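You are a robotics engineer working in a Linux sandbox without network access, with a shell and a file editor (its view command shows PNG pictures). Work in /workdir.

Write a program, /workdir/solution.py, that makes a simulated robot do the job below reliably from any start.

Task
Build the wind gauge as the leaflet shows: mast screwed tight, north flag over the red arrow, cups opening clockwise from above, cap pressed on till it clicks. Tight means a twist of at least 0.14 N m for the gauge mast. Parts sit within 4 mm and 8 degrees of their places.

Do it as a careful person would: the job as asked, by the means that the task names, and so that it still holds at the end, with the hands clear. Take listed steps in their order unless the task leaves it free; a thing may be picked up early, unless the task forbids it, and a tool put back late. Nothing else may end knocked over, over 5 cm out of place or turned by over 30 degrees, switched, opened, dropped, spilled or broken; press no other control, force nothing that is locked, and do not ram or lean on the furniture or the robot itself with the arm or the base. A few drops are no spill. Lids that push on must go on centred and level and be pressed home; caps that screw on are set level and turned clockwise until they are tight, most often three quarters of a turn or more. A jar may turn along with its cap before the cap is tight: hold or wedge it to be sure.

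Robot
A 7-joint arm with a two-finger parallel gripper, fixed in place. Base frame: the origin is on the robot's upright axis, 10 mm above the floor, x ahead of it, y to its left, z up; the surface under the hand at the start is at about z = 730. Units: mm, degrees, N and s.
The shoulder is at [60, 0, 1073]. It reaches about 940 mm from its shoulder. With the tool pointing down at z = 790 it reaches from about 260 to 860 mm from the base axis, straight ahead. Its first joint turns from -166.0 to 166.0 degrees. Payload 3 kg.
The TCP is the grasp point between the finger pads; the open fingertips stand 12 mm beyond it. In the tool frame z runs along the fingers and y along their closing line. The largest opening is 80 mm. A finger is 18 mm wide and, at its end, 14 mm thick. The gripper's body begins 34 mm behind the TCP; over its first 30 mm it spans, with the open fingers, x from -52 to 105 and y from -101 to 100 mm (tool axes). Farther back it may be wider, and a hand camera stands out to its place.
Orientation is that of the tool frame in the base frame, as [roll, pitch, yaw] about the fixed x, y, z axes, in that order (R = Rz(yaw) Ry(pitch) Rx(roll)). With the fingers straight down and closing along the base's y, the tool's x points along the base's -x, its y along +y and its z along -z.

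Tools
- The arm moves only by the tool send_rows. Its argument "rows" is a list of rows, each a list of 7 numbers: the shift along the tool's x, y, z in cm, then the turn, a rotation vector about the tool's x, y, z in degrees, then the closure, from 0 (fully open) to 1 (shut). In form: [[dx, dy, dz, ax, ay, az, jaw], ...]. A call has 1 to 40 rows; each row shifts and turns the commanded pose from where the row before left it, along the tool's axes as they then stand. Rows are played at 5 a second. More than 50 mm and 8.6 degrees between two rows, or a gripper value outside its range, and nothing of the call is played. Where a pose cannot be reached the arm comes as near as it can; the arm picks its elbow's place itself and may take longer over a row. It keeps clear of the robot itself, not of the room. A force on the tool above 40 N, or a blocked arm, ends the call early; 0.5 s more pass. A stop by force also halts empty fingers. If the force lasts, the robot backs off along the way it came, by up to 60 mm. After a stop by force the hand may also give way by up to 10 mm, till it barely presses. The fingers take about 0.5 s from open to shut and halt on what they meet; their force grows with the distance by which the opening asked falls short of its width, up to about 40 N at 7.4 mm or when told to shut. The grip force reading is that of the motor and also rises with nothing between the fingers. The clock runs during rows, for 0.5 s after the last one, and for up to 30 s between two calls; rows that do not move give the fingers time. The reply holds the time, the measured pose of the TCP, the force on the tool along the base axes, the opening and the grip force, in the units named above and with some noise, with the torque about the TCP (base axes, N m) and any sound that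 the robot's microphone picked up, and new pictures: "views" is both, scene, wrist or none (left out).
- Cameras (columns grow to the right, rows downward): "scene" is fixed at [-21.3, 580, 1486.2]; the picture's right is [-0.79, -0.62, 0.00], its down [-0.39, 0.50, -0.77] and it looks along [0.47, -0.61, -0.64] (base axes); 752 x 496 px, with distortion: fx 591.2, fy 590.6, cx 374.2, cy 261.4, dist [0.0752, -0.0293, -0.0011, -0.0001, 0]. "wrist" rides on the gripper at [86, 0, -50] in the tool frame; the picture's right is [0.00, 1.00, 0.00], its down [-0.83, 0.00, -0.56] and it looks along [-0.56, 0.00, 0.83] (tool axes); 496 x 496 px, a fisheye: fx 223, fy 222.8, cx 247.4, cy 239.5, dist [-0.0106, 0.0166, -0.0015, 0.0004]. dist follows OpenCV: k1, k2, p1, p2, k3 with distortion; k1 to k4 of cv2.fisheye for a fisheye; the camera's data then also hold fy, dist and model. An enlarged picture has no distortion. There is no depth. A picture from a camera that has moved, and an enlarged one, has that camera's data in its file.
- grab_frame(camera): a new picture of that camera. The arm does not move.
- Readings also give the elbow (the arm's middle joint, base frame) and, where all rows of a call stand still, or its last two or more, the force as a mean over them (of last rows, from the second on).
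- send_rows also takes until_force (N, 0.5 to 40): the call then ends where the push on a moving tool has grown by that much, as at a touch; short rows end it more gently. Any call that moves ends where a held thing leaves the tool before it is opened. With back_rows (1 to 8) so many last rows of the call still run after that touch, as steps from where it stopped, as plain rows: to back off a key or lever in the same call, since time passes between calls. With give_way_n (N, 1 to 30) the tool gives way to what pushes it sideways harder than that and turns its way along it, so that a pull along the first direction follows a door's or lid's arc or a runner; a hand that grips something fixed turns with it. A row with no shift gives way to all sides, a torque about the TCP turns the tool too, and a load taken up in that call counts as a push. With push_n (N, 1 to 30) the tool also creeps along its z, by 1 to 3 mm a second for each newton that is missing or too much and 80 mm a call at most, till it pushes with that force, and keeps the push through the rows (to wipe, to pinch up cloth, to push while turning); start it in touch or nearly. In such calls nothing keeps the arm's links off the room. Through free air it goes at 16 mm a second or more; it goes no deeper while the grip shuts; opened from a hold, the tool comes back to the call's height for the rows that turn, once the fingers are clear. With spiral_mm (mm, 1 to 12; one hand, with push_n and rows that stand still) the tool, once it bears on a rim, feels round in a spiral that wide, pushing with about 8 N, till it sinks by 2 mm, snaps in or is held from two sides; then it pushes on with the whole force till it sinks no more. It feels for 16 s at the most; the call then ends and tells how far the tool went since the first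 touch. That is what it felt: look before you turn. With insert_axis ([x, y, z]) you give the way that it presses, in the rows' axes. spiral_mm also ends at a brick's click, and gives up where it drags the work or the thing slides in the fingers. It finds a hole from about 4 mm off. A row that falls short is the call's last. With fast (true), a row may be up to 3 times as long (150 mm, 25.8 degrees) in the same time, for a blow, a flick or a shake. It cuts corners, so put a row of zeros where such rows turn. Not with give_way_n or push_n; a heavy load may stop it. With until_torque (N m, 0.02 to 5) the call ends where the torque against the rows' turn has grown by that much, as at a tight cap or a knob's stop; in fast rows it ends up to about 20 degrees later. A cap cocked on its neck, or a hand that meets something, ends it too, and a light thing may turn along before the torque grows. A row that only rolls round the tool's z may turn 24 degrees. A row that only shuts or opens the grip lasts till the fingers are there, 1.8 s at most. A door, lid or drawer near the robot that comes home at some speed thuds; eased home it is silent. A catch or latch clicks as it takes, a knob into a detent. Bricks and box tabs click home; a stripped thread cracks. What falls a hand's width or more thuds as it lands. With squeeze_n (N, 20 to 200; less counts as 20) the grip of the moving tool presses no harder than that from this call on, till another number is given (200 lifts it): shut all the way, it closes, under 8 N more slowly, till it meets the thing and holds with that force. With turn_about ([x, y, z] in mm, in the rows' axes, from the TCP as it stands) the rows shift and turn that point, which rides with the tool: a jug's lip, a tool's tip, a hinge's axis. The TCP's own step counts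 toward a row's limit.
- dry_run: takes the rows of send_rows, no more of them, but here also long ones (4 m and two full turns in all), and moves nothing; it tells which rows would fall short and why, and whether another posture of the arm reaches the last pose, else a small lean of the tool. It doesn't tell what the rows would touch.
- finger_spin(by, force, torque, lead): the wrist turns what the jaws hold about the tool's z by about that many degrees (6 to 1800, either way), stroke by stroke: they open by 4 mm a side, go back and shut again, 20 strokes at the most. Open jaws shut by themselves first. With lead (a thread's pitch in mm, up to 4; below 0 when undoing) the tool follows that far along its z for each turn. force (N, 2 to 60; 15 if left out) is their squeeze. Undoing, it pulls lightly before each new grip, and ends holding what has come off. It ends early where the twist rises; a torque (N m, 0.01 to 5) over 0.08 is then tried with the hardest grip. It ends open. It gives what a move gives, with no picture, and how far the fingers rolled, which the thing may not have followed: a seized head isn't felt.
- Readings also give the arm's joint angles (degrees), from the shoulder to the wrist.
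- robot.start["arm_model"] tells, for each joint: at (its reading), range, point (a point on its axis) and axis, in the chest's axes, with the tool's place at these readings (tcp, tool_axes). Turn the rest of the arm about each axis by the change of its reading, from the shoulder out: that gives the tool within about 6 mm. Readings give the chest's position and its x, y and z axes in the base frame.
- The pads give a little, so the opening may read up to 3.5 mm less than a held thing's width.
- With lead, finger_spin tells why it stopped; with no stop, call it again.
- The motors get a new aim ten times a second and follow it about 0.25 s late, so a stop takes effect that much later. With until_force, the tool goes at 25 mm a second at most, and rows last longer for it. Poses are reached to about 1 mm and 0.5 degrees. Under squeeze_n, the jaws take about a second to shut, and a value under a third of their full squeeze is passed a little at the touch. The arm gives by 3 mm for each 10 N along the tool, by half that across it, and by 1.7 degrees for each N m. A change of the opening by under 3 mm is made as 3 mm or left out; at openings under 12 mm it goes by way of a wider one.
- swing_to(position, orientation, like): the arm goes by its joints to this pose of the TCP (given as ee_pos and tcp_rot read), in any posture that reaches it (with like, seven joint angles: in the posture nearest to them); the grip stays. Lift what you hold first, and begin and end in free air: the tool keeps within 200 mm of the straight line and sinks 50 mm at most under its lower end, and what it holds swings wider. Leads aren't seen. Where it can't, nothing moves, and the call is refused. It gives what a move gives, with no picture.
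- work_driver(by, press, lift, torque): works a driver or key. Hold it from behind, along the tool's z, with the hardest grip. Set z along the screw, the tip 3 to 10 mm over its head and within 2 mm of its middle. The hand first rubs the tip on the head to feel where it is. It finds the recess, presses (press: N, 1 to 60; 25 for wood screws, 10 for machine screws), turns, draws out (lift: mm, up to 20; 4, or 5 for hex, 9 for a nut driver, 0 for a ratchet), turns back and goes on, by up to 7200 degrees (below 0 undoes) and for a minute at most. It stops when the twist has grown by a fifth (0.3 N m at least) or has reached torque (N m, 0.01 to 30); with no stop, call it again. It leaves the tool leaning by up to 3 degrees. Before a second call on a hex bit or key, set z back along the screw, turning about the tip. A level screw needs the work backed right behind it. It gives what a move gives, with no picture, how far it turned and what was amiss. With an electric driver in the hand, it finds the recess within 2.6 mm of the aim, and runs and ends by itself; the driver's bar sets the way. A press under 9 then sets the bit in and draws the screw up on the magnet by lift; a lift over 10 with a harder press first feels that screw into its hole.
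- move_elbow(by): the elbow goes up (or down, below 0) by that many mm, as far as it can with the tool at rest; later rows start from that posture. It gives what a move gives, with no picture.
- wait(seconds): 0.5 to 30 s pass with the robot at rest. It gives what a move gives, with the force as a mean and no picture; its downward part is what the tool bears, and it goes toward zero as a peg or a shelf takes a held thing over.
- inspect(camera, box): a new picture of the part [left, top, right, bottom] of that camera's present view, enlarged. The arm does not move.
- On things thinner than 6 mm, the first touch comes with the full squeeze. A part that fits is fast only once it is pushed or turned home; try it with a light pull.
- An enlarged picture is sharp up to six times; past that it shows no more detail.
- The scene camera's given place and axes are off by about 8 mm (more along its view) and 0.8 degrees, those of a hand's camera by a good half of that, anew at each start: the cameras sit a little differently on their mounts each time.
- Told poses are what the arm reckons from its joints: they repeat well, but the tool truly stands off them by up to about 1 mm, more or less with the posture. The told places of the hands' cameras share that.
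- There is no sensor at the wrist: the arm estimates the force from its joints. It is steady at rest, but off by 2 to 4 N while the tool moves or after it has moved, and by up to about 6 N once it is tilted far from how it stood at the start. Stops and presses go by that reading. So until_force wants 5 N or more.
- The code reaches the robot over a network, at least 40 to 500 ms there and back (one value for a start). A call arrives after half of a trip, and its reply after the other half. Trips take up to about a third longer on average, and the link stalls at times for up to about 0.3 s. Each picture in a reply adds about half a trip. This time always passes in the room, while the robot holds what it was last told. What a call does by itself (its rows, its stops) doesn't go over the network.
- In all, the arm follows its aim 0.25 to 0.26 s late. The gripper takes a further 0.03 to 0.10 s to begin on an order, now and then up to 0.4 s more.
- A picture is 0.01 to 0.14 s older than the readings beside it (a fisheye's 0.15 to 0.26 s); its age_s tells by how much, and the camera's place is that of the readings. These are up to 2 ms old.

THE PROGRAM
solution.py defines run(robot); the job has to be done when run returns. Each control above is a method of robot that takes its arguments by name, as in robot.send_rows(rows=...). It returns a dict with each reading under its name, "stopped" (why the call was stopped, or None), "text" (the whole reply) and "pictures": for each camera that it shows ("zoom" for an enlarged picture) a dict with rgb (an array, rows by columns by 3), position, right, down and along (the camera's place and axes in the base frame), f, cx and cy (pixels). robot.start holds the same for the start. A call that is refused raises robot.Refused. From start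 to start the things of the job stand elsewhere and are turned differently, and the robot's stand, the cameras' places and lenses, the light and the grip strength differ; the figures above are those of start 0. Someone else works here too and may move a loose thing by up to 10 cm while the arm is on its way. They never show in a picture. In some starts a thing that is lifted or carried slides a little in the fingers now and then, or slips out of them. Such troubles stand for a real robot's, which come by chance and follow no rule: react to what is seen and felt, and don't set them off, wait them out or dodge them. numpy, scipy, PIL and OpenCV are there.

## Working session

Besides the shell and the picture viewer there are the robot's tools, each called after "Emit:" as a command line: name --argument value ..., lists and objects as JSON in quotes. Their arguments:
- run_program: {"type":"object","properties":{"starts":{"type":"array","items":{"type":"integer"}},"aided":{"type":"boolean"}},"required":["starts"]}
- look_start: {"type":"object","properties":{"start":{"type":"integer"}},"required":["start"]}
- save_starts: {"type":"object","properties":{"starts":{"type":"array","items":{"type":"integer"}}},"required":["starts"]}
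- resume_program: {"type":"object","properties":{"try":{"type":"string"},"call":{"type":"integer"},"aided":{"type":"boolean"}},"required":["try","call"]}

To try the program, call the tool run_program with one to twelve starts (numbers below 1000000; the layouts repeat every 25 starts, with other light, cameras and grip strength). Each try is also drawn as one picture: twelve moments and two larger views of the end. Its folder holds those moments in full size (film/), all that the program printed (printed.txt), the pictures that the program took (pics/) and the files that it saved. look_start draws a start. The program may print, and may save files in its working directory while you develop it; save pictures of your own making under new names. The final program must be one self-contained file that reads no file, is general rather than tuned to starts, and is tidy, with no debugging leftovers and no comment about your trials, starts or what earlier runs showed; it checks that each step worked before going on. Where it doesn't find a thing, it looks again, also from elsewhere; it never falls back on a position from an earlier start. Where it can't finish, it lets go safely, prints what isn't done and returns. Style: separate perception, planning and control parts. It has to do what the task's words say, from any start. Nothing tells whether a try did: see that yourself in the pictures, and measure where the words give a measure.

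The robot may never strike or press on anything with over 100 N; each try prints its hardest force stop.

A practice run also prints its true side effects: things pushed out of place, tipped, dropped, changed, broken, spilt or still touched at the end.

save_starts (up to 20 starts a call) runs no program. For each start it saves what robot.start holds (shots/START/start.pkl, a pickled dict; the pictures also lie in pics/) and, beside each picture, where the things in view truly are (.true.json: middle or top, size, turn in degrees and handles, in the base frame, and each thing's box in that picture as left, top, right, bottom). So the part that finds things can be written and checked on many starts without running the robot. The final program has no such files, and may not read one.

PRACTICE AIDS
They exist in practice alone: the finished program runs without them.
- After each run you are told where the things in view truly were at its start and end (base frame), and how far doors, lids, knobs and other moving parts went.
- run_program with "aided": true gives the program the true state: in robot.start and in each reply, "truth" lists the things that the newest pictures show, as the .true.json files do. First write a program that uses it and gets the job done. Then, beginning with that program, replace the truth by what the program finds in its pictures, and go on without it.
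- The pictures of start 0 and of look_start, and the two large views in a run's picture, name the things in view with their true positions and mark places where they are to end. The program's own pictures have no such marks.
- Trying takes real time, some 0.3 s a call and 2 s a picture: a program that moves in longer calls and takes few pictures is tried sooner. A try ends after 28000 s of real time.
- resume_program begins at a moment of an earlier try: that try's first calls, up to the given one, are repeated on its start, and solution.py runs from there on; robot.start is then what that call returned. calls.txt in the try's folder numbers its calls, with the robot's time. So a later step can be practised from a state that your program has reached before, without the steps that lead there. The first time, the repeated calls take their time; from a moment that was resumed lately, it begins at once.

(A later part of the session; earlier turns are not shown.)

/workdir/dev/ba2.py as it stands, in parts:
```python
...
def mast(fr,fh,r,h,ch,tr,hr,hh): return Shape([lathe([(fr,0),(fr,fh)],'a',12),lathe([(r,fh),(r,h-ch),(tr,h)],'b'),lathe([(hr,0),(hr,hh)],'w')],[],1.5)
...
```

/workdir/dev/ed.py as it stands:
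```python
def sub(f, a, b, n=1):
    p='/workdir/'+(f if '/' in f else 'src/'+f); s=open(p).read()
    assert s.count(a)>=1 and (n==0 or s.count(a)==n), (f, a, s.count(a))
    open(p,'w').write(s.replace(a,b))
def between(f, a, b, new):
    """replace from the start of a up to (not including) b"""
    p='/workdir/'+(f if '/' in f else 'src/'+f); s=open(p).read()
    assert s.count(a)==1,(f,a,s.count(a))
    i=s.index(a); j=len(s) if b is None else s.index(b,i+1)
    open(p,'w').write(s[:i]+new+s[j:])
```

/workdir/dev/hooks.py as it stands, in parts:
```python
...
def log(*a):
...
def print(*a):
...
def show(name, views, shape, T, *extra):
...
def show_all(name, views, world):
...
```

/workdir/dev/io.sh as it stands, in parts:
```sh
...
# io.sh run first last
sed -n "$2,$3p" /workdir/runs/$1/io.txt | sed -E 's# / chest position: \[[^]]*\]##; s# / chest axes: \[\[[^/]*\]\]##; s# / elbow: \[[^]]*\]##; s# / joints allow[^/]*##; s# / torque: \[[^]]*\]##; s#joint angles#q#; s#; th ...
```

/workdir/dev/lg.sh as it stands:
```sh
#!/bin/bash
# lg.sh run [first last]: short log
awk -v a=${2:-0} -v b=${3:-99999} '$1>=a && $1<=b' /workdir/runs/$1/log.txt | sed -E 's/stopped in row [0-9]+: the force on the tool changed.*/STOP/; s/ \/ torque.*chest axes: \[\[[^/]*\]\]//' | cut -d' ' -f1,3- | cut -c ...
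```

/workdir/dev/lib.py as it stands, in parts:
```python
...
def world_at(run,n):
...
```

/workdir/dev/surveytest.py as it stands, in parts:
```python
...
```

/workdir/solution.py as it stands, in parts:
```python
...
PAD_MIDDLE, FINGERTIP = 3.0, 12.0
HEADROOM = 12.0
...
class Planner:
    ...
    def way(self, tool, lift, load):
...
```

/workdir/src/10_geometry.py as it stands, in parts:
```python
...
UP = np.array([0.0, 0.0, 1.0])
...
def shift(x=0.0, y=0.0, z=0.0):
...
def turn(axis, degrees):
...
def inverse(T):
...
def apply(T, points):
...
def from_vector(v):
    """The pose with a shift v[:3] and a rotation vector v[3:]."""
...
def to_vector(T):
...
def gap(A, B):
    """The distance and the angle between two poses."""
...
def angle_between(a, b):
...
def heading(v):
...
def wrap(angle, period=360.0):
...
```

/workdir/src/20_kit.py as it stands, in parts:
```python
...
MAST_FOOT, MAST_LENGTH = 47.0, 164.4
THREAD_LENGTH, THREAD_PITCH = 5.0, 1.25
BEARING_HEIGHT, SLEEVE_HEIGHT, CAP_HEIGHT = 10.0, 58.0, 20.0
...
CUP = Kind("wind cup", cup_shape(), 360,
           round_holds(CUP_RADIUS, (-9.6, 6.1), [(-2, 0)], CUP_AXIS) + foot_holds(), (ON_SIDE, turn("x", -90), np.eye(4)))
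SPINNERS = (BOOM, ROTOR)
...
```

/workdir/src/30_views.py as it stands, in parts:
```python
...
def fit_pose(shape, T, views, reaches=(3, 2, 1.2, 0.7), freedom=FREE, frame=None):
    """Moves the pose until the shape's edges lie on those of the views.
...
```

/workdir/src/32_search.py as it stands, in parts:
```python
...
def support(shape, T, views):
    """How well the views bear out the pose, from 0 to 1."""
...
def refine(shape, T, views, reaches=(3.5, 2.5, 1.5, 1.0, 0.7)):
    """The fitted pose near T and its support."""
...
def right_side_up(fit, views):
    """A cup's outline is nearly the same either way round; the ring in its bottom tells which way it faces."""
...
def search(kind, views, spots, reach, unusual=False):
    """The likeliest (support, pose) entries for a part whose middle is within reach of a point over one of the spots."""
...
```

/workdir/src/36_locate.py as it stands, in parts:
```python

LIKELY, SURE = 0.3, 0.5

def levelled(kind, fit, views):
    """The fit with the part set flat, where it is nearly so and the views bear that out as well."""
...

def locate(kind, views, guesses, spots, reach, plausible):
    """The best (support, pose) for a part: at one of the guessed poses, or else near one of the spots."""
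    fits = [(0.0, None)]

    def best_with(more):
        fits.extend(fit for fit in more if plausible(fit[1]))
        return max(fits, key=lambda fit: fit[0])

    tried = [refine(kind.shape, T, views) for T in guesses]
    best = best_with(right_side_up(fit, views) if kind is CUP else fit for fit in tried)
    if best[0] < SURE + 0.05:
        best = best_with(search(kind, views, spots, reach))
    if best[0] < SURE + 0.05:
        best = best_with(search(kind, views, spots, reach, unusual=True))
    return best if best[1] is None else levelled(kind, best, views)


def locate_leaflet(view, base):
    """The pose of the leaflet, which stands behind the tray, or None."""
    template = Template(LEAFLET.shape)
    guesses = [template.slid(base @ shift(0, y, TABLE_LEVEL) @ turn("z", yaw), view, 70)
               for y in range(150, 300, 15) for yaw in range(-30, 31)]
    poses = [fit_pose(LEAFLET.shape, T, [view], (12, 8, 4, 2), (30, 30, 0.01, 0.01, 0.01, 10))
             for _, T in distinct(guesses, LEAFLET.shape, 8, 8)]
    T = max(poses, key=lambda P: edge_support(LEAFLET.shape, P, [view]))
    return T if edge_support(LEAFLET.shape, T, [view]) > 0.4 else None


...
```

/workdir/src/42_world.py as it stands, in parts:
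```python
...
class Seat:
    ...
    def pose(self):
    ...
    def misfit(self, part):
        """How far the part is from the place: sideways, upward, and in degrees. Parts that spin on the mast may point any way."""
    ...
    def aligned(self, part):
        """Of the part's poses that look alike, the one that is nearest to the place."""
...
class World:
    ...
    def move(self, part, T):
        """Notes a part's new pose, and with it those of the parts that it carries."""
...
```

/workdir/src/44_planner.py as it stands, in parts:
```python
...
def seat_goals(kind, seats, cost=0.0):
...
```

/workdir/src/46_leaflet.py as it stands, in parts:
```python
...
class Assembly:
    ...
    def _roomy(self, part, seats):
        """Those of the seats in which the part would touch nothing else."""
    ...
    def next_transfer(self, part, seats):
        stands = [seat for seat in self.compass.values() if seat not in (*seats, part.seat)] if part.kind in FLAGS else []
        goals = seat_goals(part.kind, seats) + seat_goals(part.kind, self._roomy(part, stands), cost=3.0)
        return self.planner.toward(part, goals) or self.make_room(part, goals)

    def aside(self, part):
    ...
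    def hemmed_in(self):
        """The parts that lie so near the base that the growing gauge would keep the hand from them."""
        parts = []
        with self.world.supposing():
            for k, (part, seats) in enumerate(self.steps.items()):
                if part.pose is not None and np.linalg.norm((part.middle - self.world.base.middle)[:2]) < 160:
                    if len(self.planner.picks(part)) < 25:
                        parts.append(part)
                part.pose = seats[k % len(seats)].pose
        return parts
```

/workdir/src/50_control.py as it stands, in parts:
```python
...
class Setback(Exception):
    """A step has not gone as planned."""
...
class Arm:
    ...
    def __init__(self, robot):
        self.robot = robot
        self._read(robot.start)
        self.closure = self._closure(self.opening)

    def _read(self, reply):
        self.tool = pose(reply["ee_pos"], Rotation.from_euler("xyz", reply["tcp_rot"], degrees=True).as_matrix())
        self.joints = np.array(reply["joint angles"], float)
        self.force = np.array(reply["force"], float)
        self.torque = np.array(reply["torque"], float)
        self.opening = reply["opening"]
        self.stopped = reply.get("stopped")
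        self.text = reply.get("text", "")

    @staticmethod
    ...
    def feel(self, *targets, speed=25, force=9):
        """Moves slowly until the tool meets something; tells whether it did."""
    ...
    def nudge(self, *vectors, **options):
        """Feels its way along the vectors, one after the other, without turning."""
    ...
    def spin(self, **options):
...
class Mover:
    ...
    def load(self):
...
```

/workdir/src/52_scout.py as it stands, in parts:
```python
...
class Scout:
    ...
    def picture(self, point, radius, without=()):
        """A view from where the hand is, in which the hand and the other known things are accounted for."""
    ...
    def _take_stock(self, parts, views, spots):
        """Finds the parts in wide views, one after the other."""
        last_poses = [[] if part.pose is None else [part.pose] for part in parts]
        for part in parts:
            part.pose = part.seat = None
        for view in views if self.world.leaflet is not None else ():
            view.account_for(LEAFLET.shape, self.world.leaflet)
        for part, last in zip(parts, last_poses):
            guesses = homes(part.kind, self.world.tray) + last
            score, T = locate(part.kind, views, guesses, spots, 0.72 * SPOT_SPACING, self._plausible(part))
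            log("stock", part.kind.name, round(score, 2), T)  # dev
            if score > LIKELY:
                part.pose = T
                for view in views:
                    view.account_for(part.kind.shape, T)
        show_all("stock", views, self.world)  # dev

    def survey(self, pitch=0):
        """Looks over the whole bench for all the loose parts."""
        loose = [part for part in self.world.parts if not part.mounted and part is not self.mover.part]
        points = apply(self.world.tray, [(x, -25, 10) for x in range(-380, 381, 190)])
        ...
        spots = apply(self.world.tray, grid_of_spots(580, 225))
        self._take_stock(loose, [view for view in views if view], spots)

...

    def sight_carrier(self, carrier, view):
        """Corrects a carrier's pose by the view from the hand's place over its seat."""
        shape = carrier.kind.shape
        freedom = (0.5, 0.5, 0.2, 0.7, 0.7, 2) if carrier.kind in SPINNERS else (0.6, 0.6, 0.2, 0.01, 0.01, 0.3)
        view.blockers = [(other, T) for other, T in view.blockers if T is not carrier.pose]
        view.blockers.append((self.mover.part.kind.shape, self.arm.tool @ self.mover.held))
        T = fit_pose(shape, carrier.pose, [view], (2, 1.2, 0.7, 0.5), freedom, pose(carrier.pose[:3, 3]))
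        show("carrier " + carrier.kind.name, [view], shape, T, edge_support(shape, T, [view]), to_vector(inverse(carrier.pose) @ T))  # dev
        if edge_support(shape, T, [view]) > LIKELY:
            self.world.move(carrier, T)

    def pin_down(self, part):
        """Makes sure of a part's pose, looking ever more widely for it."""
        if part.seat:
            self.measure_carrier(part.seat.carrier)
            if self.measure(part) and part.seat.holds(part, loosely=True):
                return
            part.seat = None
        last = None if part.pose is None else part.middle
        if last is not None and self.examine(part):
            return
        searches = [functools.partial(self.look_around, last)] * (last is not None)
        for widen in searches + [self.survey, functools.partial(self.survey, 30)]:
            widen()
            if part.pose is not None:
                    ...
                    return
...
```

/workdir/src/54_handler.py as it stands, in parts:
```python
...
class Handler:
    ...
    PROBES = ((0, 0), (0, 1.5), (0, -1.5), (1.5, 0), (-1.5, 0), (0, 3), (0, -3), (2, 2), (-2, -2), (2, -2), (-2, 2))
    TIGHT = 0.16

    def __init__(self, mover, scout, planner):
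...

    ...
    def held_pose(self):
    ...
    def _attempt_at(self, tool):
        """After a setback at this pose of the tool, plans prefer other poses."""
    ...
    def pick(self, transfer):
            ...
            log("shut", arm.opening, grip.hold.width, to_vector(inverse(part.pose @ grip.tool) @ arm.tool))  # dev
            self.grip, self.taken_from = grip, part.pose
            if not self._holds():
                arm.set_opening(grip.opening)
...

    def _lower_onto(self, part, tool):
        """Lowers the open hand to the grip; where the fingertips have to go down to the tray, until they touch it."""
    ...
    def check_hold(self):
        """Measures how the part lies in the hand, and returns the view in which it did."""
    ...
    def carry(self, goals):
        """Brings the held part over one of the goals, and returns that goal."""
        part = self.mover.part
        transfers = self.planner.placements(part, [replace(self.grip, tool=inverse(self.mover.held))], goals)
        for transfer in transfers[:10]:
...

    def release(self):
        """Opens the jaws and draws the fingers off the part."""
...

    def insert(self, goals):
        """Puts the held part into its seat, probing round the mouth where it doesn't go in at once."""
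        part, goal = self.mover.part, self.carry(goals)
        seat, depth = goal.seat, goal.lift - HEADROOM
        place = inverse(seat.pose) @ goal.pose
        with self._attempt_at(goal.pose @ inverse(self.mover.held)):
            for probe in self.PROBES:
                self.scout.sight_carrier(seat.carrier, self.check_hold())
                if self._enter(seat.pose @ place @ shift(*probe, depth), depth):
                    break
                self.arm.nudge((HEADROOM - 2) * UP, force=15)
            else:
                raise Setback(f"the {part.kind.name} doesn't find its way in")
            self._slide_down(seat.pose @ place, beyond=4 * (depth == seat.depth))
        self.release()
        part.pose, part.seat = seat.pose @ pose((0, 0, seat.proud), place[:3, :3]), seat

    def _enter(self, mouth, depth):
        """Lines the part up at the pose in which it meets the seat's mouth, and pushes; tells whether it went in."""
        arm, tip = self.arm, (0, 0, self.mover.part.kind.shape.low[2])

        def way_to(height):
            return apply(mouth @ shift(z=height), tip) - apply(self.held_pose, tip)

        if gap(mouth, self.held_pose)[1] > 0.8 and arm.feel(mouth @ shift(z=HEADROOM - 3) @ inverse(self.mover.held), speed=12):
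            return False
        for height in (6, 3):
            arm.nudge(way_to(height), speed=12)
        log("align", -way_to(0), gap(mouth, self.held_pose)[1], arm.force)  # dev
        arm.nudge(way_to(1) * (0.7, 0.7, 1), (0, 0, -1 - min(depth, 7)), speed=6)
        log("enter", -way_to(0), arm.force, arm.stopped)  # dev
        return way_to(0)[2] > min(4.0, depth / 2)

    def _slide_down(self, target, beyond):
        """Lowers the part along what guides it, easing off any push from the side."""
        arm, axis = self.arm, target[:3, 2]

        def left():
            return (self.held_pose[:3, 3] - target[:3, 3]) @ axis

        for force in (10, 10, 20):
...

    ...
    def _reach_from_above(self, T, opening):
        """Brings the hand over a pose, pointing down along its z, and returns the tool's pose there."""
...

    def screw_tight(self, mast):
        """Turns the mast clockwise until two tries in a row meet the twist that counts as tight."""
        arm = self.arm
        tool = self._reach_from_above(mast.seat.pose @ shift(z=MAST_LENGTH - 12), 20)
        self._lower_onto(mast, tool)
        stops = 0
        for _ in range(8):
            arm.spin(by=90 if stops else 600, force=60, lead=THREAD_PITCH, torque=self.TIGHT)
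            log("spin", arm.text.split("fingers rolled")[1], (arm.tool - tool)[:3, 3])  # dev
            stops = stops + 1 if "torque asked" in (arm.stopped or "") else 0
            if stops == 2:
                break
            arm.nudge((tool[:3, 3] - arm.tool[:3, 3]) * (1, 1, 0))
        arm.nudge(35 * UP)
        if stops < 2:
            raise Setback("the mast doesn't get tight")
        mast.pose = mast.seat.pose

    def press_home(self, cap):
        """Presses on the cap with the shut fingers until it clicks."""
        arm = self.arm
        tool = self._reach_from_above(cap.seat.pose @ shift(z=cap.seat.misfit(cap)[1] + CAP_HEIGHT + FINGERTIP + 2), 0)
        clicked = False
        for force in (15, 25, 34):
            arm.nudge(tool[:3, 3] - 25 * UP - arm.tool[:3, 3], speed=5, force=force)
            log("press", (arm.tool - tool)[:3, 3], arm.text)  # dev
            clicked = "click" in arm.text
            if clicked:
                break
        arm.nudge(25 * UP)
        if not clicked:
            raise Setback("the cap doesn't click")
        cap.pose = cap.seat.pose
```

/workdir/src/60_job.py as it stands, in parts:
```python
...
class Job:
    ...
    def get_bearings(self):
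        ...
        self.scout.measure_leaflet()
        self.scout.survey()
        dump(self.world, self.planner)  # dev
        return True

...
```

```bash
cd /workdir && python3 - <<'E'
exec(open('dev/ed.py').read())
between('36_locate.py',"def locate(kind","def locate_leaflet",'''def polished(kind, T, views):
    """The best of the fits that begin a little off this pose."""
    middle = apply(T, kind.shape.middle)
    jolts = np.random.default_rng(0).normal(0, (2, 2, 4, 2, 2, 160 / kind.shape.radius), (10, 6))
    return max((refine(kind.shape, shift(*middle) @ from_vector(jolt) @ shift(*-middle) @ T, views) for jolt in jolts),
               key=lambda fit: fit[0])


def locate(kind, views, guesses, spots, reach, plausible):
    """The best (support, pose) for a part: at one of the guessed poses, or else near one of the spots."""
    def guessed():
        tried = [refine(kind.shape, T, views) for T in guesses]
        return [right_side_up(fit, views) if kind is CUP else fit for fit in tried]

    def best_polished():
        return [polished(kind, T, views) for score, T in fits[:4] if score > LIKELY - 0.05]

    fits = []
    for stage in (guessed, functools.partial(search, kind, views, spots, reach), best_polished,
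                  functools.partial(search, kind, views, spots, reach, unusual=True), best_polished):
        fits = sorted(fits + [fit for fit in stage() if plausible(fit[1])], key=lambda fit: -fit[0])
        if fits and fits[0][0] > CERTAIN:
            break
    return levelled(kind, fits[0], views) if fits else (0.0, None)


''')
sub('36_locate.py',"LIKELY, SURE = 0.3, 0.5","LIKELY, SURE, CERTAIN = 0.3, 0.5, 0.57")
E
V=flag python3 dev/surveytest.py 018_start8 018_start0; dev/lg.sh 018_start11 879 1125
```

```text
north flag 0.79 [ 679.  220.  756.    5. -136. -114.]
east flag 0.62 [545. 496. 760.  -2.  -1.  87.]
south flag 0.79 [606. 289. 756.  93.  43.  36.]
west flag 0.69 [695. 116. 757. 112.  48.  27.]
018_start8 [] 39s
north flag 0.79 [ 665. -421.  747.   77.  -77.  -64.]
east flag 0.77 [ 690. -104.  748.   56.   61.   80.]
south flag 0.73 [ 550. -361.  747.   78.  -74.  -62.]
west flag 0.64 [ 727. -366.  752.    4.    4.   68.]
018_start0 [] 169s
879 #133 examine wind cup 0.63
879 PLAN wind cup -> three-armed rotor h8 c1.4 -20>+74 tcp[0.5 5.7 38.9]
885 #134 measure three-armed rotor 0.80 [0.2 -0.1 0.1 -0 -0 -0]
891 #135 hover wind cup 0.53 [0.2 0.1 -1.4 -0 0.5 0]
894 shut 57.60 58.00 [0.7 -0.3 0.2 -0.1 -0.1 0]
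897 #136 held wind cup 0.57 [0.1 0.1 -0.4 0.1 1.7 -0.1] 57.60
903 #137 held wind cup 0.62 [0.8 0.2 -0.6 0 -1.3 -0.1] 57.60
903 #138 carrier three-armed rotor 0.80 [0 -0 -0 -0.1 0.1 -0.1]
906 align [-0.2 0.5 3] 0.19 [-1.7 -0.2 -0.1]
907 enter [0.7 0.1 -5.7] [-1.3 -0.6 6.6] None
908 down [1.1 0.4 5.7] [-1.1 -1.1 13.1] None
909 down [1.5 0.2 4.9] [-1.2 -1.6 17.5] None
910 home [1.1 -0.9 -1.6] [-1 -2 12.1] None
919 #139 measure three-armed rotor 0.76 [-0.8 -0.3 0 1.6 0.5 13.5]
925 #140 measure wind cup 0.06 [-1.1 0.2 -0.1 -0.5 1.8 3.6]
931 #141 examine wind cup 0.26
934 stock wind cup 0.38 [548 370 763 -39 -24 -30]
934 #142 stock
940 #143 examine wind cup 0.17
955 stock wind cup 0.68 [508 96 763 90 7 7]
955 stock wind cup 0.68 [508 96 763 90 7 7]
955 stock mast cap 0.59 [931 222 767 24 -114 -114]
955 #144 stock
962 #145 examine wind cup 0.63
962 PLAN wind cup -> three-armed rotor h6 c1.8 +10>-79 tcp[0 4.5 38.5]
969 #146 measure three-armed rotor 0.83 [0 0.1 -0.3 0.3 0.4 0.1]
974 #147 hover wind cup 0.55 [-0 -0 0.7 0 -0.7 -0]
977 shut 57.60 58.00 [-0.2 0.4 -0.1 0.3 0.1 0.2]
980 #148 held wind cup 0.60 [-0.6 -0.2 0.2 0.3 1.3 -0.6] 57.60
986 #149 held wind cup 0.58 [-0.3 0 -0.5 0 -2 0.1] 57.60
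986 #150 carrier three-armed rotor 0.79 [0.2 0.2 0.1 -0.7 0.3 0.6]
989 align [0.8 0.1 2.3] 0.35 [0.3 -0.8 0.2]
990 enter [-0.3 0.3 -6.7] [0.3 -2 0.7] None
991 down [-0 0.1 2.9] [0.2 -1.4 1.1] None
992 home [0.1 0 -0.2] [0.9 -1 1.9] None
1002 #151 measure three-armed rotor 0.80 [0.2 -0.2 0.9 1.6 -1.7 1.2]
1008 #152 measure wind cup 0.59 [0.1 -0.2 0.5 0.7 -0.6 -0.5]
1008 MOUNTED wind cup True [0.2 0.5 1]
1014 #153 examine wind cup 0.01
1017 stock wind cup 0.25 [384 103 766 9 -19 -30]
1017 #154 stock
1032 stock wind cup 0.68 [334 358 765 -79 -52 52]
1032 stock mast cap 0.57 [929 221 765 21 -116 -116]
1032 #155 stock
1038 #156 examine wind cup 0.68
1038 PLAN wind cup -> three-armed rotor h7 c2.2 +55>-38 tcp[0.6 -6.7 40.4]
1044 #157 measure three-armed rotor 0.80 [-0.2 0.3 -0.6 0.1 0.1 0.1]
1050 #158 hover wind cup 0.73 [-0.3 0 -0 0 0 0]
1053 shut 56.40 58.00 [-1.9 -0 1.2 0.1 -0.3 0.2]
1056 #159 held wind cup 0.76 [-13 0 9.7 0 -8.5 0] 55.20
1063 #160 held wind cup 0.72 [-0.1 -0.1 0 -0.1 0.8 0.4] 55.20
1063 #161 carrier three-armed rotor 0.43 [0.4 0.2 0 -0.1 0 1.6]
1066 align [0.2 -0.4 2.8] 0.11 [0.2 -1.4 0.2]
1067 enter [0.8 0.6 -5.6] [0 0.2 3.3] None
1068 down [1.2 0.9 6.2] [0.3 0.2 8.7] None
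1069 down [1.9 0.8 5.1] [0.2 0 13.7] None
1070 down [1.3 0.7 4.4] [-0.1 -0.1 14.2] None
1071 home [0.6 -0.2 -8.1] [-0.6 0.1 0.7] None
1072 SOUND ['heard: thud']
1080 #162 measure three-armed rotor 0.65 [-0.1 -0.4 -0 0.4 -1.2 28.2]
1086 #163 measure wind cup 0.09 [3.6 0.6 1.1 -0.5 -1 0.8]
1092 #164 examine wind cup 0.33
1095 stock wind cup 0.72 [680 227 765 -88 -24 24]
1095 #165 stock
1101 #166 examine wind cup 0.73
1101 PLAN wind cup -> three-armed rotor h9 c2.1 +45>-58 tcp[1.5 -4.3 39.5]
1107 #167 measure three-armed rotor 0.78 [0.2 0.4 0.8 0.9 0.3 -0]
1112 #168 hover wind cup 0.65 [0.3 0.1 -0.4 -0 -0.5 0]
1114 PRINT Setback: the fingers met something above the wind cup.
1122 #169 examine wind cup 0.70
1122 PLAN wind cup -> three-armed rotor h8 c2.7 +60>-40 tcp[1.3 -11.8 40.3]
```

```bash
cd /workdir && cat > /tmp/cr.py <<'E'
exec(open('/workdir/dev/lib.py').read())
import re
for run in sys.argv[2:]:
    t={}
    for l in open(f'runs/{run}/io.txt'):
        m=re.search(r'-> t: ([\d.]+)',l)
        if m: t[int(l.split()[0])]=float(m.group(1))
    W=world_at(run,0)[0];o=[]
    for l in open(f'runs/{run}/log.txt'):
        a=l.split()
        if a[2].startswith('#') and sys.argv[1] in l and a[3] in('measure','carrier'):
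            T=inverse(W.tray)@pickle.load(open(f'runs/{run}/ov/{int(a[2][1:]):03d}.pkl','rb'))['items'][0][1]
            c=int(a[0]);tt=[t[k] for k in t if k<=c][-1]
            o.append('%s%.0fs:%.1f(t%.1f,%s)'%(a[3][0],tt,heading(T[:3,0]),angle_between(T[:3,2],UP),re.search(r' 0(\.\d\d)',l).group(1)))
        if a[2]=='home' and o: o.append('|')
    print(run,' '.join(o))
E
python3 /tmp/cr.py rotor 018_start{0,1,3,8,11}; python3 /tmp/cr.py boom 018_start{0,1,3,8,11}
```

```text
018_start0 m1398s:89.9(t0.2,.87) m1416s:89.9(t0.3,.87) c1444s:89.9(t0.3,.79) | m1465s:91.3(t0.7,.85) m1538s:91.3(t0.7,.87) m1582s:91.3(t0.6,.87) c1612s:91.7(t0.8,.77) | m1634s:93.4(t2.5,.85) m1718s:96.5(t3.0,.85) c1747s:96.4(t2.9,.76) | m1771s:96.7(t0.6,.86) m1825s:96.7(t0.1,.86) c1858s:97.0(t0.1,.26) | m1879s:102.0(t1.1,.84) m1920s:102.3(t1.5,.84) c1952s:103.8(t2.3,.74) | m1975s:103.9(t0.7,.79) |
018_start1 m1801s:-34.9(t0.2,.84) m1818s:-34.9(t0.2,.87) c1842s:-34.9(t0.2,.77) | m1861s:-35.8(t0.1,.81) m1887s:-36.0(t0.3,.82) m1914s:-43.4(t0.1,.82) m1937s:-43.4(t0.1,.87) m1967s:-47.0(t2.7,.86) m1997s:-49.9(t2.6,.86) m2029s:-42.6(t2.8,.85) m2060s:-44.2(t3.0,.85) m2088s:-43.7(t2.7,.85) m2116s:-43.5(t2.7,.85) m2143s:-22.8(t2.8,.80) m2169s:-31.9(t1.0,.80) m2203s:15.2(t2.6,.80)
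018_start3 
018_start8 
018_start11 m1532s:-30.4(t0.6,.82) m1553s:-30.3(t0.1,.84) c1580s:-30.1(t0.0,.83) | m1603s:-30.5(t2.1,.80) m1634s:-30.5(t2.1,.80) c1664s:-30.6(t2.1,.80) | m1691s:-17.0(t0.5,.76) m1786s:-16.9(t0.2,.83) c1818s:-16.3(t1.0,.79) | m1845s:-15.1(t1.5,.80) m1920s:-15.0(t1.4,.80) c1954s:-13.4(t1.3,.43) | m1980s:14.8(t2.6,.65) m2031s:14.8(t2.5,.78) m2071s:-15.4(t2.8,.67) m2102s:-10.9(t1.6,.75) m2139s:-14.0(t2.3,.74) m2169s:-8.4(t0.7,.76) m2209s:-14.4(t3.4,.72) m2241s:-7.8(t1.5,.80) m2281s:-13.7(t2.4,.74) m2311s:-9.8(t3.2,.54) m2349s:-12.7(t2.7,.77) m2379s:-9.1(t0.8,.75)
018_start0 m1081s:-179.9(t0.8,.89) m1098s:-179.5(t0.9,.86) c1123s:-179.7(t0.8,.60) | m1146s:179.8(t2.4,.91) m1176s:179.7(t2.3,.88) c1204s:179.5(t2.3,.70) | m1225s:179.6(t0.6,.85) | | | | | | | |
018_start1 m1524s:174.7(t0.7,.91) m1542s:174.7(t0.8,.89) c1562s:174.8(t0.7,.82) | m1580s:174.8(t1.1,.90) m1603s:174.7(t0.8,.91) c1626s:175.1(t0.8,.67) | m1646s:174.7(t0.8,.86) | | |
018_start3 
018_start8 m1140s:-179.1(t0.7,.90) m1158s:-179.1(t0.8,.90) c1180s:-179.2(t0.7,.73) | m1200s:-179.3(t0.7,.90) m1226s:-179.5(t0.2,.90) c1254s:-179.3(t0.2,.66) c1262s:-179.8(t0.2,.72) c1269s:-179.3(t0.3,.76) c1277s:-179.4(t0.4,.78) | m1298s:-179.5(t0.2,.87)
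018_start11 m1192s:0.1(t0.3,.87) m1212s:0.1(t0.8,.91) c1243s:0.1(t0.9,.69) | m1265s:-0.0(t1.7,.88) m1293s:0.0(t1.7,.84) c1318s:0.4(t1.7,.69) | m1341s:0.3(t1.0,.83) | | | | | |
```

```bash
cd /workdir && for s in 0 1 3 8 11; do echo == $s; grep finger_spin runs/018_start$s/io.txt | sed -E 's/.*by.: ([0-9]+).*torque: (\[[^]]*\]).*gripper_force: ([0-9.]+).*(fingers rolled.*)/\1 \2 \4/' ; grep -o "gripper_force: [0-9.]*" runs/018_start$s/io.txt | sort -k2 -n | tail -1; done; dev/lg.sh 018_start0 | grep -A28 "PLAN mast cap" | head -70 | cut -c1-200; ls runs/018_start0
```

```text
== 0
600 [0.17, -0.31, -0.04] fingers rolled: 600.0 / strokes: 5
600 [0.03, -0.08, 0.12] fingers rolled: 600.0 / strokes: 5
600 [0.11, -0.19, 0.07] fingers rolled: 232.0 / strokes: 4 / stopped: the twist at the wrist rose to the torque asked for
90 [0.14, 0.05, -0.02] fingers rolled: 1.0 / strokes: 2 / stopped: the twist at the wrist rose to the torque asked for
gripper_force: 40.9
== 1
600 [-0.01, 0.18, -0.18] fingers rolled: 600.0 / strokes: 5
600 [-0.03, 0.17, -0.09] fingers rolled: 600.0 / strokes: 4
600 [0.11, -0.06, -0.15] fingers rolled: 449.0 / strokes: 8
600 [-0.03, 0.02, -0.07] fingers rolled: 55.0 / strokes: 4 / stopped: the twist at the wrist rose to the torque asked for
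90 [0.12, -0.02, -0.14] fingers rolled: 90.0 / strokes: 2
600 [0.04, -0.02, -0.13] fingers rolled: 344.0 / strokes: 10 / stopped: the twist at the wrist rose to the torque asked for
90 [0.1, 0.02, -0.16] fingers rolled: 90.0 / strokes: 2
600 [0.12, 0.09, 0.01] fingers rolled: 144.0 / strokes: 4 / stopped: the twist at the wrist rose to the torque asked for
600 [0.12, 0.07, -0.09] fingers rolled: 135.0 / strokes: 5 / stopped: the twist at the wrist rose to the torque asked for
90 [-0.05, 0.12, -0.03] fingers rolled: 90.0 / strokes: 2
600 [0.19, 0.01, -0.2] fingers rolled: 555.0 / strokes: 7 / stopped: the twist at the wrist rose to the torque asked for
90 [0.07, -0.03, -0.1] fingers rolled: 90.0 / strokes: 4
600 [0.08, -0.02, -0.03] fingers rolled: 65.0 / strokes: 3 / stopped: the twist at the wrist rose to the torque asked for
90 [-0.01, -0.03, -0.07] fingers rolled: 22.0 / strokes: 2 / stopped: the twist at the wrist rose to the torque asked for
gripper_force: 30.9
== 3
600 [-0.01, 0.29, 0.09] fingers rolled: 600.0 / strokes: 4
600 [-0.05, -0.05, 0.0] fingers rolled: 600.0 / strokes: 5
600 [-0.03, 0.01, -0.08] fingers rolled: 254.0 / strokes: 4 / stopped: the twist at the wrist rose to the torque asked for
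90 [-0.09, 0.0, -0.05] fingers rolled: 1.0 / strokes: 2 / stopped: the twist at the wrist rose to the torque asked for
gripper_force: 36.9
== 8
600 [0.02, -0.02, 0.02] fingers rolled: 600.0 / strokes: 5
600 [0.19, 0.01, -0.14] fingers rolled: 600.0 / strokes: 5
600 [0.07, -0.04, 0.05] fingers rolled: 213.0 / strokes: 3 / stopped: the twist at the wrist rose to the torque asked for
90 [0.27, 0.14, 0.09] fingers rolled: 2.0 / strokes: 2 / stopped: the twist at the wrist rose to the torque asked for
gripper_force: 36.7
== 11
600 [-0.12, -0.08, 0.26] fingers rolled: 600.0 / strokes: 4
600 [0.11, 0.1, 0.15] fingers rolled: 600.0 / strokes: 5
600 [0.02, -0.21, 0.07] fingers rolled: 241.0 / strokes: 4 / stopped: the twist at the wrist rose to the torque asked for
90 [-0.02, -0.03, 0.4] fingers rolled: 2.0 / strokes: 2 / stopped: the twist at the wrist rose to the torque asked for
gripper_force: 36.7
1155 PLAN mast cap -> gauge mast h3 c1.8 +5>+4 tcp[0.2 0.2 13.1]
1162 #177 measure gauge mast 0.67 [0 -0.2 0.3 0 0 0]
1168 #178 hover mast cap 0.81 [-0.2 -0.3 -0.1 0 -0 0]
1171 shut 17.20 18 [-1.1 0.1 0.7 -0 0 0.5]
1174 #179 held mast cap 0.51 [-0.1 0.3 0 0.1 -1.3 0.1] 17.20
1174 PRINT Setback: the mast cap can't be brought to its place in this grip.
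1188 #180 examine mast cap 0.89
1188 PLAN mast cap -> gauge mast h1 c1.4 +5>+4 tcp[0.3 0.1 13.2]
1194 #181 measure gauge mast 0.72 [-0.1 0.3 -0.1 0 0 0]
1200 #182 hover mast cap 0.90 [0.4 0.2 -0 0 -0 0.1]
1203 shut 16.90 18 [0 -0.3 0.6 -0.2 0.1 0.2]
1206 #183 held mast cap 0.69 [-0 0.3 0.3 0.2 -0.8 0] 16.90
1206 PRINT Setback: the mast cap can't be brought to its place in this grip.
1220 #184 examine mast cap 0.88
1220 PLAN mast cap -> gauge mast h11 c1.3 +5>+4 tcp[-0.3 0.1 13.3]
1226 #185 measure gauge mast 0.72 [0.1 -0.2 -0.1 -0 -0.1 0]
1232 #186 hover mast cap 0.82 [-0.2 -0.9 -0.1 -0 -0 -0]
1235 shut 16.90 18 [0.1 -0.3 0.5 -0.3 0.1 -0]
1238 #187 held mast cap 0.69 [-0.3 0.2 0.1 0.2 -0.8 0] 16.90
1238 PRINT Setback: the mast cap can't be brought to its place in this grip.
1252 #188 examine mast cap 0.91
1252 PLAN mast cap -> gauge mast h7 c1.4 +0>+0 tcp[-0 0 18]
1259 #189 measure gauge mast 0.72 [-0.1 0.2 -0.2 -0 0 -0]
1265 #190 hover mast cap 0.86 [-0.3 -0.4 -0.1 0 -0 0]
1268 shut 16.90 18 [0.1 0 0.2 -0.2 -0.1 0.2]
1271 #191 held mast cap 0.72 [-0 0.1 0.3 0.1 -0.2 -0] 16.90
1277 #192 held mast cap 0.75 [-0.3 0.1 0 -0 -0.6 -0] 16.70
1277 #193 carrier gauge mast 0.71 [0.3 -0.4 0 0 0 0]
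1280 align [0 0.1 3.1] 0.31 [0.7 -1.5 1.4]
1281 enter [0.2 -0.3 -7] [0.5 -1.2 2.3] None
1282 home [0.1 -0.1 -0.3] [0.8 -1.2 2.2] None
1291 #194 measure gauge mast 0.59 [-0.3 0.5 0.6 0.2 0.1 0]
1297 #195 measure mast cap 0.88 [0.6 -0.1 -3.1 0.1 -0.4 -0]
1301 press [0.3 -0.8 -2.2] t: 2256.7 / ee_pos: [594.4, -96.3, 991.6] / tcp_rot: [-179.8, 0.5, -145.4] / force: [-0.6, -2.1, 2.6] / STOP
1302 SOUND ['heard: snap']
1302 press [0.3 -0.7 -3.5] t: 2260.5 / ee_pos: [594.4, -96.2, 990.3] / tcp_rot: [-179.7, 0.3, -145.4] / force: [0.2, -1.3, 2.8] / heard: snap / STOP
1303 press [0.6 -0.6 -3.5] t: 2265.0 / ee_pos: [594.7, -96.1, 990.3] / tcp_rot: [-179.7, 0.6, -145.4] / force: [-1.2, -0.9, 4.8] / STOP
1304 PRINT Setback: the cap doesn't click.
1311 #196 measure gauge mast 0.67 [0.3 -0.6 0.2 -0.5 -0.2 0]
1317 #197 measure mast cap 0.89 [-0.9 0.6 -0.9 -0.3 -0.9 0]
1321 press [-0 -0.1 -2.9] t: 2304.9 / ee_pos: [595.1, -95.1, 990.2] / tcp_rot: [-179.9, -0.1, 79.7] / force: [-0.2, -1.2, 3.5] / STOP
1322 press [0.2 0 -2.9] t: 2308.5 / ee_pos: [595.3, -95.0, 990.2] / tcp_rot: [-179.9, 0.3, 79.8] / force: [-0.4, -0.4, 5.0] / STOP
1323 press [0.9 -0.1 -2.6] t: 2313.0 / ee_pos: [596.0, -95.1, 990.5] / tcp_rot: [-179.9, 0.4, 79.8] / force: [-0.8, -0.4, 5.5] / STOP
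1324 PRINT Setback: the cap doesn't click.
1331 #198 measure gauge mast 0.67 [-0.5 0.2 -0.3 -0.2 0.3 -0]
1337 #199 measure mast cap 0.90 [-0.2 0.2 -0.2 -0.3 0.1 -0]
1341 press [0.3 -0.1 -2] t: 2351.2 / ee_pos: [596.2, -95.7, 990.5] / tcp_rot: [-180.0, 0.0, -145.4] / force: [1.1, -1.9, 2.4] / STOP
1342 press [0.4 -0.3 -2] t: 2354.8 / ee_pos: [596.3, -95.9, 990.5] / tcp_rot: [179.8, 0.1, -145.5] / force: [-0.8, -1.7, 3.7] / STOP
1343 press [1 -0.7 -2.2] t: 2359.4 / ee_pos: [596.9, -96.3, 990.3] / tcp_rot: [179.8, -0.1, -145.1] / force: [-0.6, -2.0, 4.5] / STOP
1344 PRINT Setback: the cap doesn't click.
calls.txt
film
film.png
io.txt
log.txt
ov
pics
printed.txt
solution.py
```

```bash
cd /workdir && python3 - <<'E'
exec(open('dev/ed.py').read())
# sounds
sub('50_control.py',"""        self.robot = robot
        self._read(robot.start)
""","""        self.robot = robot
        self.sounds = ""
        self._read(robot.start)
""")
sub('50_control.py',"""        self.torque = np.array(reply["torque"], float)
""","")
sub('50_control.py',"""        self.text = reply.get("text", "")
""","""        self.text = reply.get("text", "")  # dev
        self.sounds += "".join(line for line in reply.get("text", "").splitlines() if line.startswith("heard"))
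""")
sub('54_handler.py',"""            self.grip, self.taken_from = grip, part.pose
""","""            self.grip, self.taken_from, arm.sounds = grip, part.pose, ""
""")
between('54_handler.py',"    def screw_tight",None,'''    def screw_tight(self, mast):
        """Turns the mast clockwise until it has twice met a twist that counts as tight."""
        arm = self.arm
        tool = self._reach_from_above(mast.seat.pose @ shift(z=MAST_LENGTH - 12), 20)
        self._lower_onto(mast, tool)
        stops = 0
        for angle, twist in self.TWISTS:
            arm.spin(by=90 if stops else angle, force=60, lead=THREAD_PITCH, torque=twist)
            log("spin", twist, arm.text.split("fingers rolled")[1], (arm.tool - tool)[:3, 3])  # dev
            stops += "torque asked" in (arm.stopped or "")
            if stops == 2:
                break
            arm.nudge((tool[:3, 3] - arm.tool[:3, 3]) * (1, 1, 0))
        arm.nudge(35 * UP)
        if stops < 2:
            raise Setback("the mast doesn't get tight")
        mast.pose = mast.seat.pose

    def press_home(self, cap):
        """Presses on the cap with the shut fingers, ever harder, until it clicks."""
        arm = self.arm

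        def has_clicked():
            return "snap" in arm.sounds or "click" in arm.sounds

        tool = self._reach_from_above(cap.seat.pose @ shift(z=cap.seat.misfit(cap)[1] + CAP_HEIGHT + FINGERTIP + 2), 0)
        for force in (18, 27, 34):
            arm.nudge(tool[:3, 3] - 25 * UP - arm.tool[:3, 3], speed=5, force=force)
            log("press", (arm.tool - tool)[:3, 3], arm.sounds)  # dev
            if has_clicked():
                break
        arm.nudge(25 * UP)
        if not has_clicked():
            raise Setback("the cap doesn't click")
        cap.pose = cap.seat.pose
''')
sub('54_handler.py',"""    TIGHT = 0.16
""","""    # Degrees and N m for the mast. The later twists are for a weak grip, which slips on the rod.
    TWISTS = [(540, 0.175)] * 3 + [(240, 0.16)] * 2 + [(120, 0.15)] * 2 + [(120, 0.143)] * 3
""")
sub('54_handler.py',"inverse(self.mover.held))], goals)","inverse(self.mover.held))], goals, margin=-1.0)")
between('54_handler.py',"    def insert(self","    def _slide_down",'''    def insert(self, goals):
        """Puts the held part into its seat, probing round the mouth where it doesn't go in at once."""
        part, goal = self.mover.part, self.carry(goals)
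        seat, depth = goal.seat, goal.lift - HEADROOM
        place = inverse(seat.pose) @ goal.pose
        with self._attempt_at(goal.pose @ inverse(self.mover.held)):
            for probe in self.PROBES:
                self.scout.sight_carrier(seat.carrier, self.check_hold())
                if gap(goal.pose, seat.pose @ place)[0] > 8:
                    goal = self.carry([replace(goal, pose=seat.pose @ place)])
                    self.scout.sight_carrier(seat.carrier, self.check_hold())
                mouth = seat.pose @ place @ shift(*probe, depth)
                if self._enter(mouth, depth) and self._is_caught(seat):
                    break
                self.arm.nudge(UP * (mouth[2, 3] + HEADROOM - 2 - self.held_pose[2, 3]), force=15)
            else:
                raise Setback(f"the {part.kind.name} doesn't find its way in")
            self._slide_down(mouth @ shift(z=-depth), beyond=4 * (depth > seat.depth - 0.1))
        self.release()
        part.pose, part.seat = seat.pose @ shift(z=seat.proud), seat

    def _enter(self, mouth, depth):
        """Lines the part up at the pose in which it meets the seat's mouth, and pushes; tells whether it went in.

        An arm that spins on the mast gives way under a tenon that misses its slot, so a tenon has to go nearly all the way.
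        """
        arm, kind = self.arm, self.mover.part.kind
        tip = (0, 0, kind.shape.low[2])
        push, needed = (depth - 0.5, depth - 2.5) if kind.has_tenon else (min(depth, 7), min(depth / 2, 4))

        def way_to(height):
            return apply(mouth @ shift(z=height), tip) - apply(self.held_pose, tip)

        if gap(mouth, self.held_pose)[1] > 0.8 and arm.feel(mouth @ shift(z=HEADROOM - 3) @ inverse(self.mover.held), speed=12):
            return False
        for height in (6, 3):
            arm.nudge(way_to(height), speed=12)
        log("align", -way_to(0), gap(mouth, self.held_pose)[1], arm.force)  # dev
        arm.nudge(way_to(1) * (0.7, 0.7, 1), -(1 + push) * mouth[:3, 2], speed=5, force=7)
        log("enter", -way_to(0), arm.force, arm.stopped)  # dev
        return way_to(0)[2] > needed

    def _is_caught(self, seat):
        """Whether the held part is in its seat, and has not just pushed the end of a spinning arm aside."""
        if seat.carrier.kind not in SPINNERS:
            return True
        self.scout.sight_carrier(seat.carrier, self.check_hold())
        return np.linalg.norm((inverse(seat.pose) @ self.held_pose)[:2, 3]) < 5

''')
between('52_scout.py',"    def sight_carrier","    def pin_down",'''    def sight_carrier(self, carrier, view):
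        """Corrects a carrier's pose by the view from the hand's place over its seat."""
        kind = carrier.kind
        freedom = (0.5, 0.5, 0.2, 1, 1, 3) if kind in SPINNERS else (0.6, 0.6, 0.2, 0.01, 0.01, 0.3)

        def fitted(yaw):
            T = fit_pose(kind.shape, carrier.pose @ turn("z", yaw), views, (2.5, 1.5, 0.8, 0.5), freedom, pose(carrier.pose[:3, 3]))
            return support(kind.shape, T, views), T

        views = [view] + ([self.picture(carrier.pose[:3, 3], kind.shape.radius + 5)] if kind in SPINNERS else [])
        for view in views:
            view.blockers = [(other, T) for other, T in view.blockers if T is not carrier.pose]
            view.blockers.append((self.mover.part.kind.shape, self.arm.tool @ self.mover.held))
        score, T = fitted(0)
        if score < SURE and kind in SPINNERS:
            other = max((fitted(wrap(yaw, kind.period)) for yaw in range(0, kind.period, 3)), key=lambda fit: fit[0])
            score, T = other if other[0] > score + 0.08 else (score, T)
        show("carrier " + kind.name, views, kind.shape, T, score, to_vector(inverse(carrier.pose) @ T))  # dev
        if score > LIKELY:
            self.world.move(carrier, T)

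''')
sub('60_job.py',"""        part.seat = seat
        fasten""","""        if part.seat is not seat:
            part.pose, part.seat = seat.aligned(part), seat
        fasten""")
# doubtful finds are checked at once
sub('52_scout.py','''        """Finds the parts in wide views, one after the other."""''','''        """Finds the parts in wide views, one after the other; returns those whose places are in doubt."""''')
sub('52_scout.py',"""        for part, last in zip(parts, last_poses):""","""        doubtful = []
        for part, last in zip(parts, last_poses):""")
sub('52_scout.py',"""        show_all("stock", views, self.world)  # dev
""","""            if score < CERTAIN + 0.04:
                doubtful.append(part)
        show_all("stock", views, self.world)  # dev
        return doubtful
""")
sub('52_scout.py',"""        self._take_stock(loose, [view for view in views if view], spots)""","""        return self._take_stock(loose, [view for view in views if view], spots)""")
sub('52_scout.py','''"""Looks over the whole bench for all the loose parts."""''','''"""Looks over the whole bench for all the loose parts; returns those whose places are in doubt."""''')
sub('60_job.py',"""        self.scout.survey()
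""","""        for part in self.scout.survey():
            with contextlib.suppress(Setback):
                self.scout.pin_down(part)
""")
sub('46_leaflet.py',"""        goals = seat_goals(part.kind, seats) + seat_goals(part.kind, self._roomy(part, stands), cost=3.0)
""","""        if part.kind.has_tenon and part.seat not in self.racks:
            stands += [seat for seat in self.racks if seat not in seats]
        goals = seat_goals(part.kind, seats) + seat_goals(part.kind, self._roomy(part, stands), cost=3.0)
""")
sub('46_leaflet.py',"[:2]) < 160:","[:2]) < 330:")
E
dev/build.sh; (time timeout 570 python3 -u dev/plantest.py) 2>&1 | cut -c1-900
```

```text
0 CLEAR eas R c4 +0>+0 | CLEAR cup h5 c4 -1>+0 | sou: stand h0 c6 -20>+79, h1 c1 -4>-4, | nor: h0 c5 +40>-59, | cup: park h12 c7 +58>+74, h8 c1 -9>+81, 33s
2 CLEAR wes h2 c4 +40>+39 | CLEAR eas h0 c2 -5>-4 | CLEAR sle h3 c1 +0>+0 | sou: stand h0 c6 -20>+80, h1 c1 -4>-4, | nor: park h2 c14 +35>+5, stand h0 c6 -19>+80, h1 c1 -4>-4, | wes: stand h0 c6 -19>+80, h1 c1 -4>-4, | eas: park h0 c5 +0>+0, h0 c4 -19>+80, | cup: park h8 c5 +25>+26, h9 c2 +39>-62, 46s
3 CLEAR wes R c5 +0>+0 | CLEAR eas R c6 +30>+30 | sou: park h0 c8 +0>+0, stand h0 c6 -19>+80, h1 c1 -4>-4, | nor: park h0 c8 +0>+0, stand h0 c6 -19>+80, h1 c1 -4>-4, | wes: stand h0 c8 -20>+79, h1 c1 -4>-4, | eas: park [sle] h4 c1 +0>+0, park [cup] h4 c2 +10>+9, park [sle] h4 c1 +0>+0, park [sle] h3 c1 +0>+0, park [sle] h4 c1 +0>+0, park [sle] h3 c1 +0>+0, park [sle] h4 c1 +0>+0, LOOP | cup: h10 c4 +50>-67, 140s
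7 CLEAR eas h3 c4 -10>-9 | CLEAR cup h7 c3 +25>+33 | sou: h0 c5 +80>-27, | nor: park [sle] h4 c1 +0>+0, stand [sou] h1 c1 +0>+0, park [cup] h5 c2 -15>-14, stand [sou] h1 c1 +0>+0, stand [sou] h1 c1 +0>+0, stand [sou] h1 c1 +0>+0, stand [sou] h1 c1 +0>+0, LOOP | wes: stand [sou] h1 c1 +0>+0, stand [sou] h1 c1 +0>+0, stand [sou] h1 c1 +0>+0, stand [sou] h1 c1 +0>+0, stand [sou] h1 c1 +0>+0, stand [sou] h1 c1 +0>+0, stand [sou] h1 c1 +0>+0, LOOP | eas: h0 c6 +39>-60, 138s
8 sou: stand h0 c8 +40>-59, h1 c1 -4>-4, | nor: park h0 c8 +1>+0, stand h0 c6 -19>+80, h1 c1 -4>-4, | wes: park h2 c5 -10>+4, h0 c3 -19>+80, | cup: park h9 c3 -1>+0, h8 c1 -9>+81, 38s
11 CLEAR wes R c4 +0>+0 | sou: stand h0 c7 -20>+79, h1 c1 -4>-4, | nor: park h0 c6 +0>+0, h0 c4 +50>-50, 30s
13 sou: park h3 c12 +20>+19, stand h0 c6 -19>+80, h1 c1 -4>-4, | nor: park h2 c7 +30>+9, h0 c4 +45>-55, | wes: park h2 c6 +0>+0, h0 c3 -19>+80, | eas: park h2 c5 +0>+0, h0 c3 -19>+80, 36s
14 CLEAR wes R c8 +50>+50 | CLEAR eas R c4 -9>-9 | sou: park h0 c8 +0>+0, stand h0 c6 -19>+80, h1 c1 -4>-4, | nor: park h0 c9 -8>-17, stand h0 c6 -19>+80, h1 c1 -4>-4, | cup: park h8 c4 -15>-16, h9 c2 -9>+82, | cup: park h9 c4 -5>-12, h8 c1 -14>+77, | cup: park R c9 +59>+59, h10 c4 +59>-64, 47s
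17 CLEAR wes R c4 +0>+0 | CLEAR eas R c10 +40>+40 | sou: park h2 c8 +0>+0, stand h0 c6 -19>+80, h1 c1 -9>-9, | nor: park h3 c13 -25>-24, h0 c6 +50>-50, | wes: stand h0 c7 -20>+79, h1 c2 +4>+4, | cup: stand h4 c6 +55>-45, h6 c1 +0>+0, | cup: park h7 c11 +45>+48, stand h4 c6 +54>-44, h5 c1 +14>+14, 41s
20 CLEAR eas h3 c5 -10>-11 | CLEAR cup h7 c1 -5>-2 | sou: park h2 c11 -10>-9, stand h0 c6 -19>+80, h1 c1 -4>-4, | nor: park h0 c8 +0>+0, stand h0 c6 -19>+80, h1 c1 -4>-4, | wes: park h3 c10 -5>-6, stand h0 c6 -19>+80, h1 c1 -4>-4, | cup: stand h8 c7 +49>-48, h6 c1 +0>+0, 41s
23 CLEAR eas R c4 +0>+0 | CLEAR sle h11 c1 +0>+0 | sou: park h0 c8 +0>+0, stand h0 c6 -19>+80, h1 c1 -4>-4, | nor: stand h0 c6 -20>+79, h1 c1 -4>-4, | wes: park h0 c5 +0>+0, h0 c3 -19>+80, | cup: park h12 c9 +25>+24, h7 c2 +50>-42, 41s
24 CLEAR eas h2 c3 +20>+20 | CLEAR sou R c4 +0>+0 | CLEAR sle h2 c1 +0>+0 | sou: stand h0 c6 -20>+80, h1 c1 -4>-4, | nor: h0 c4 +55>-45, | wes: h0 c6 +40>-60, | eas: h0 c6 +44>-55, | cup: park h6 c3 +0>+0, h9 c2 -9>+82, 36s

real	5m39.587s
user	11m1.974s
sys	0m0.606s
```

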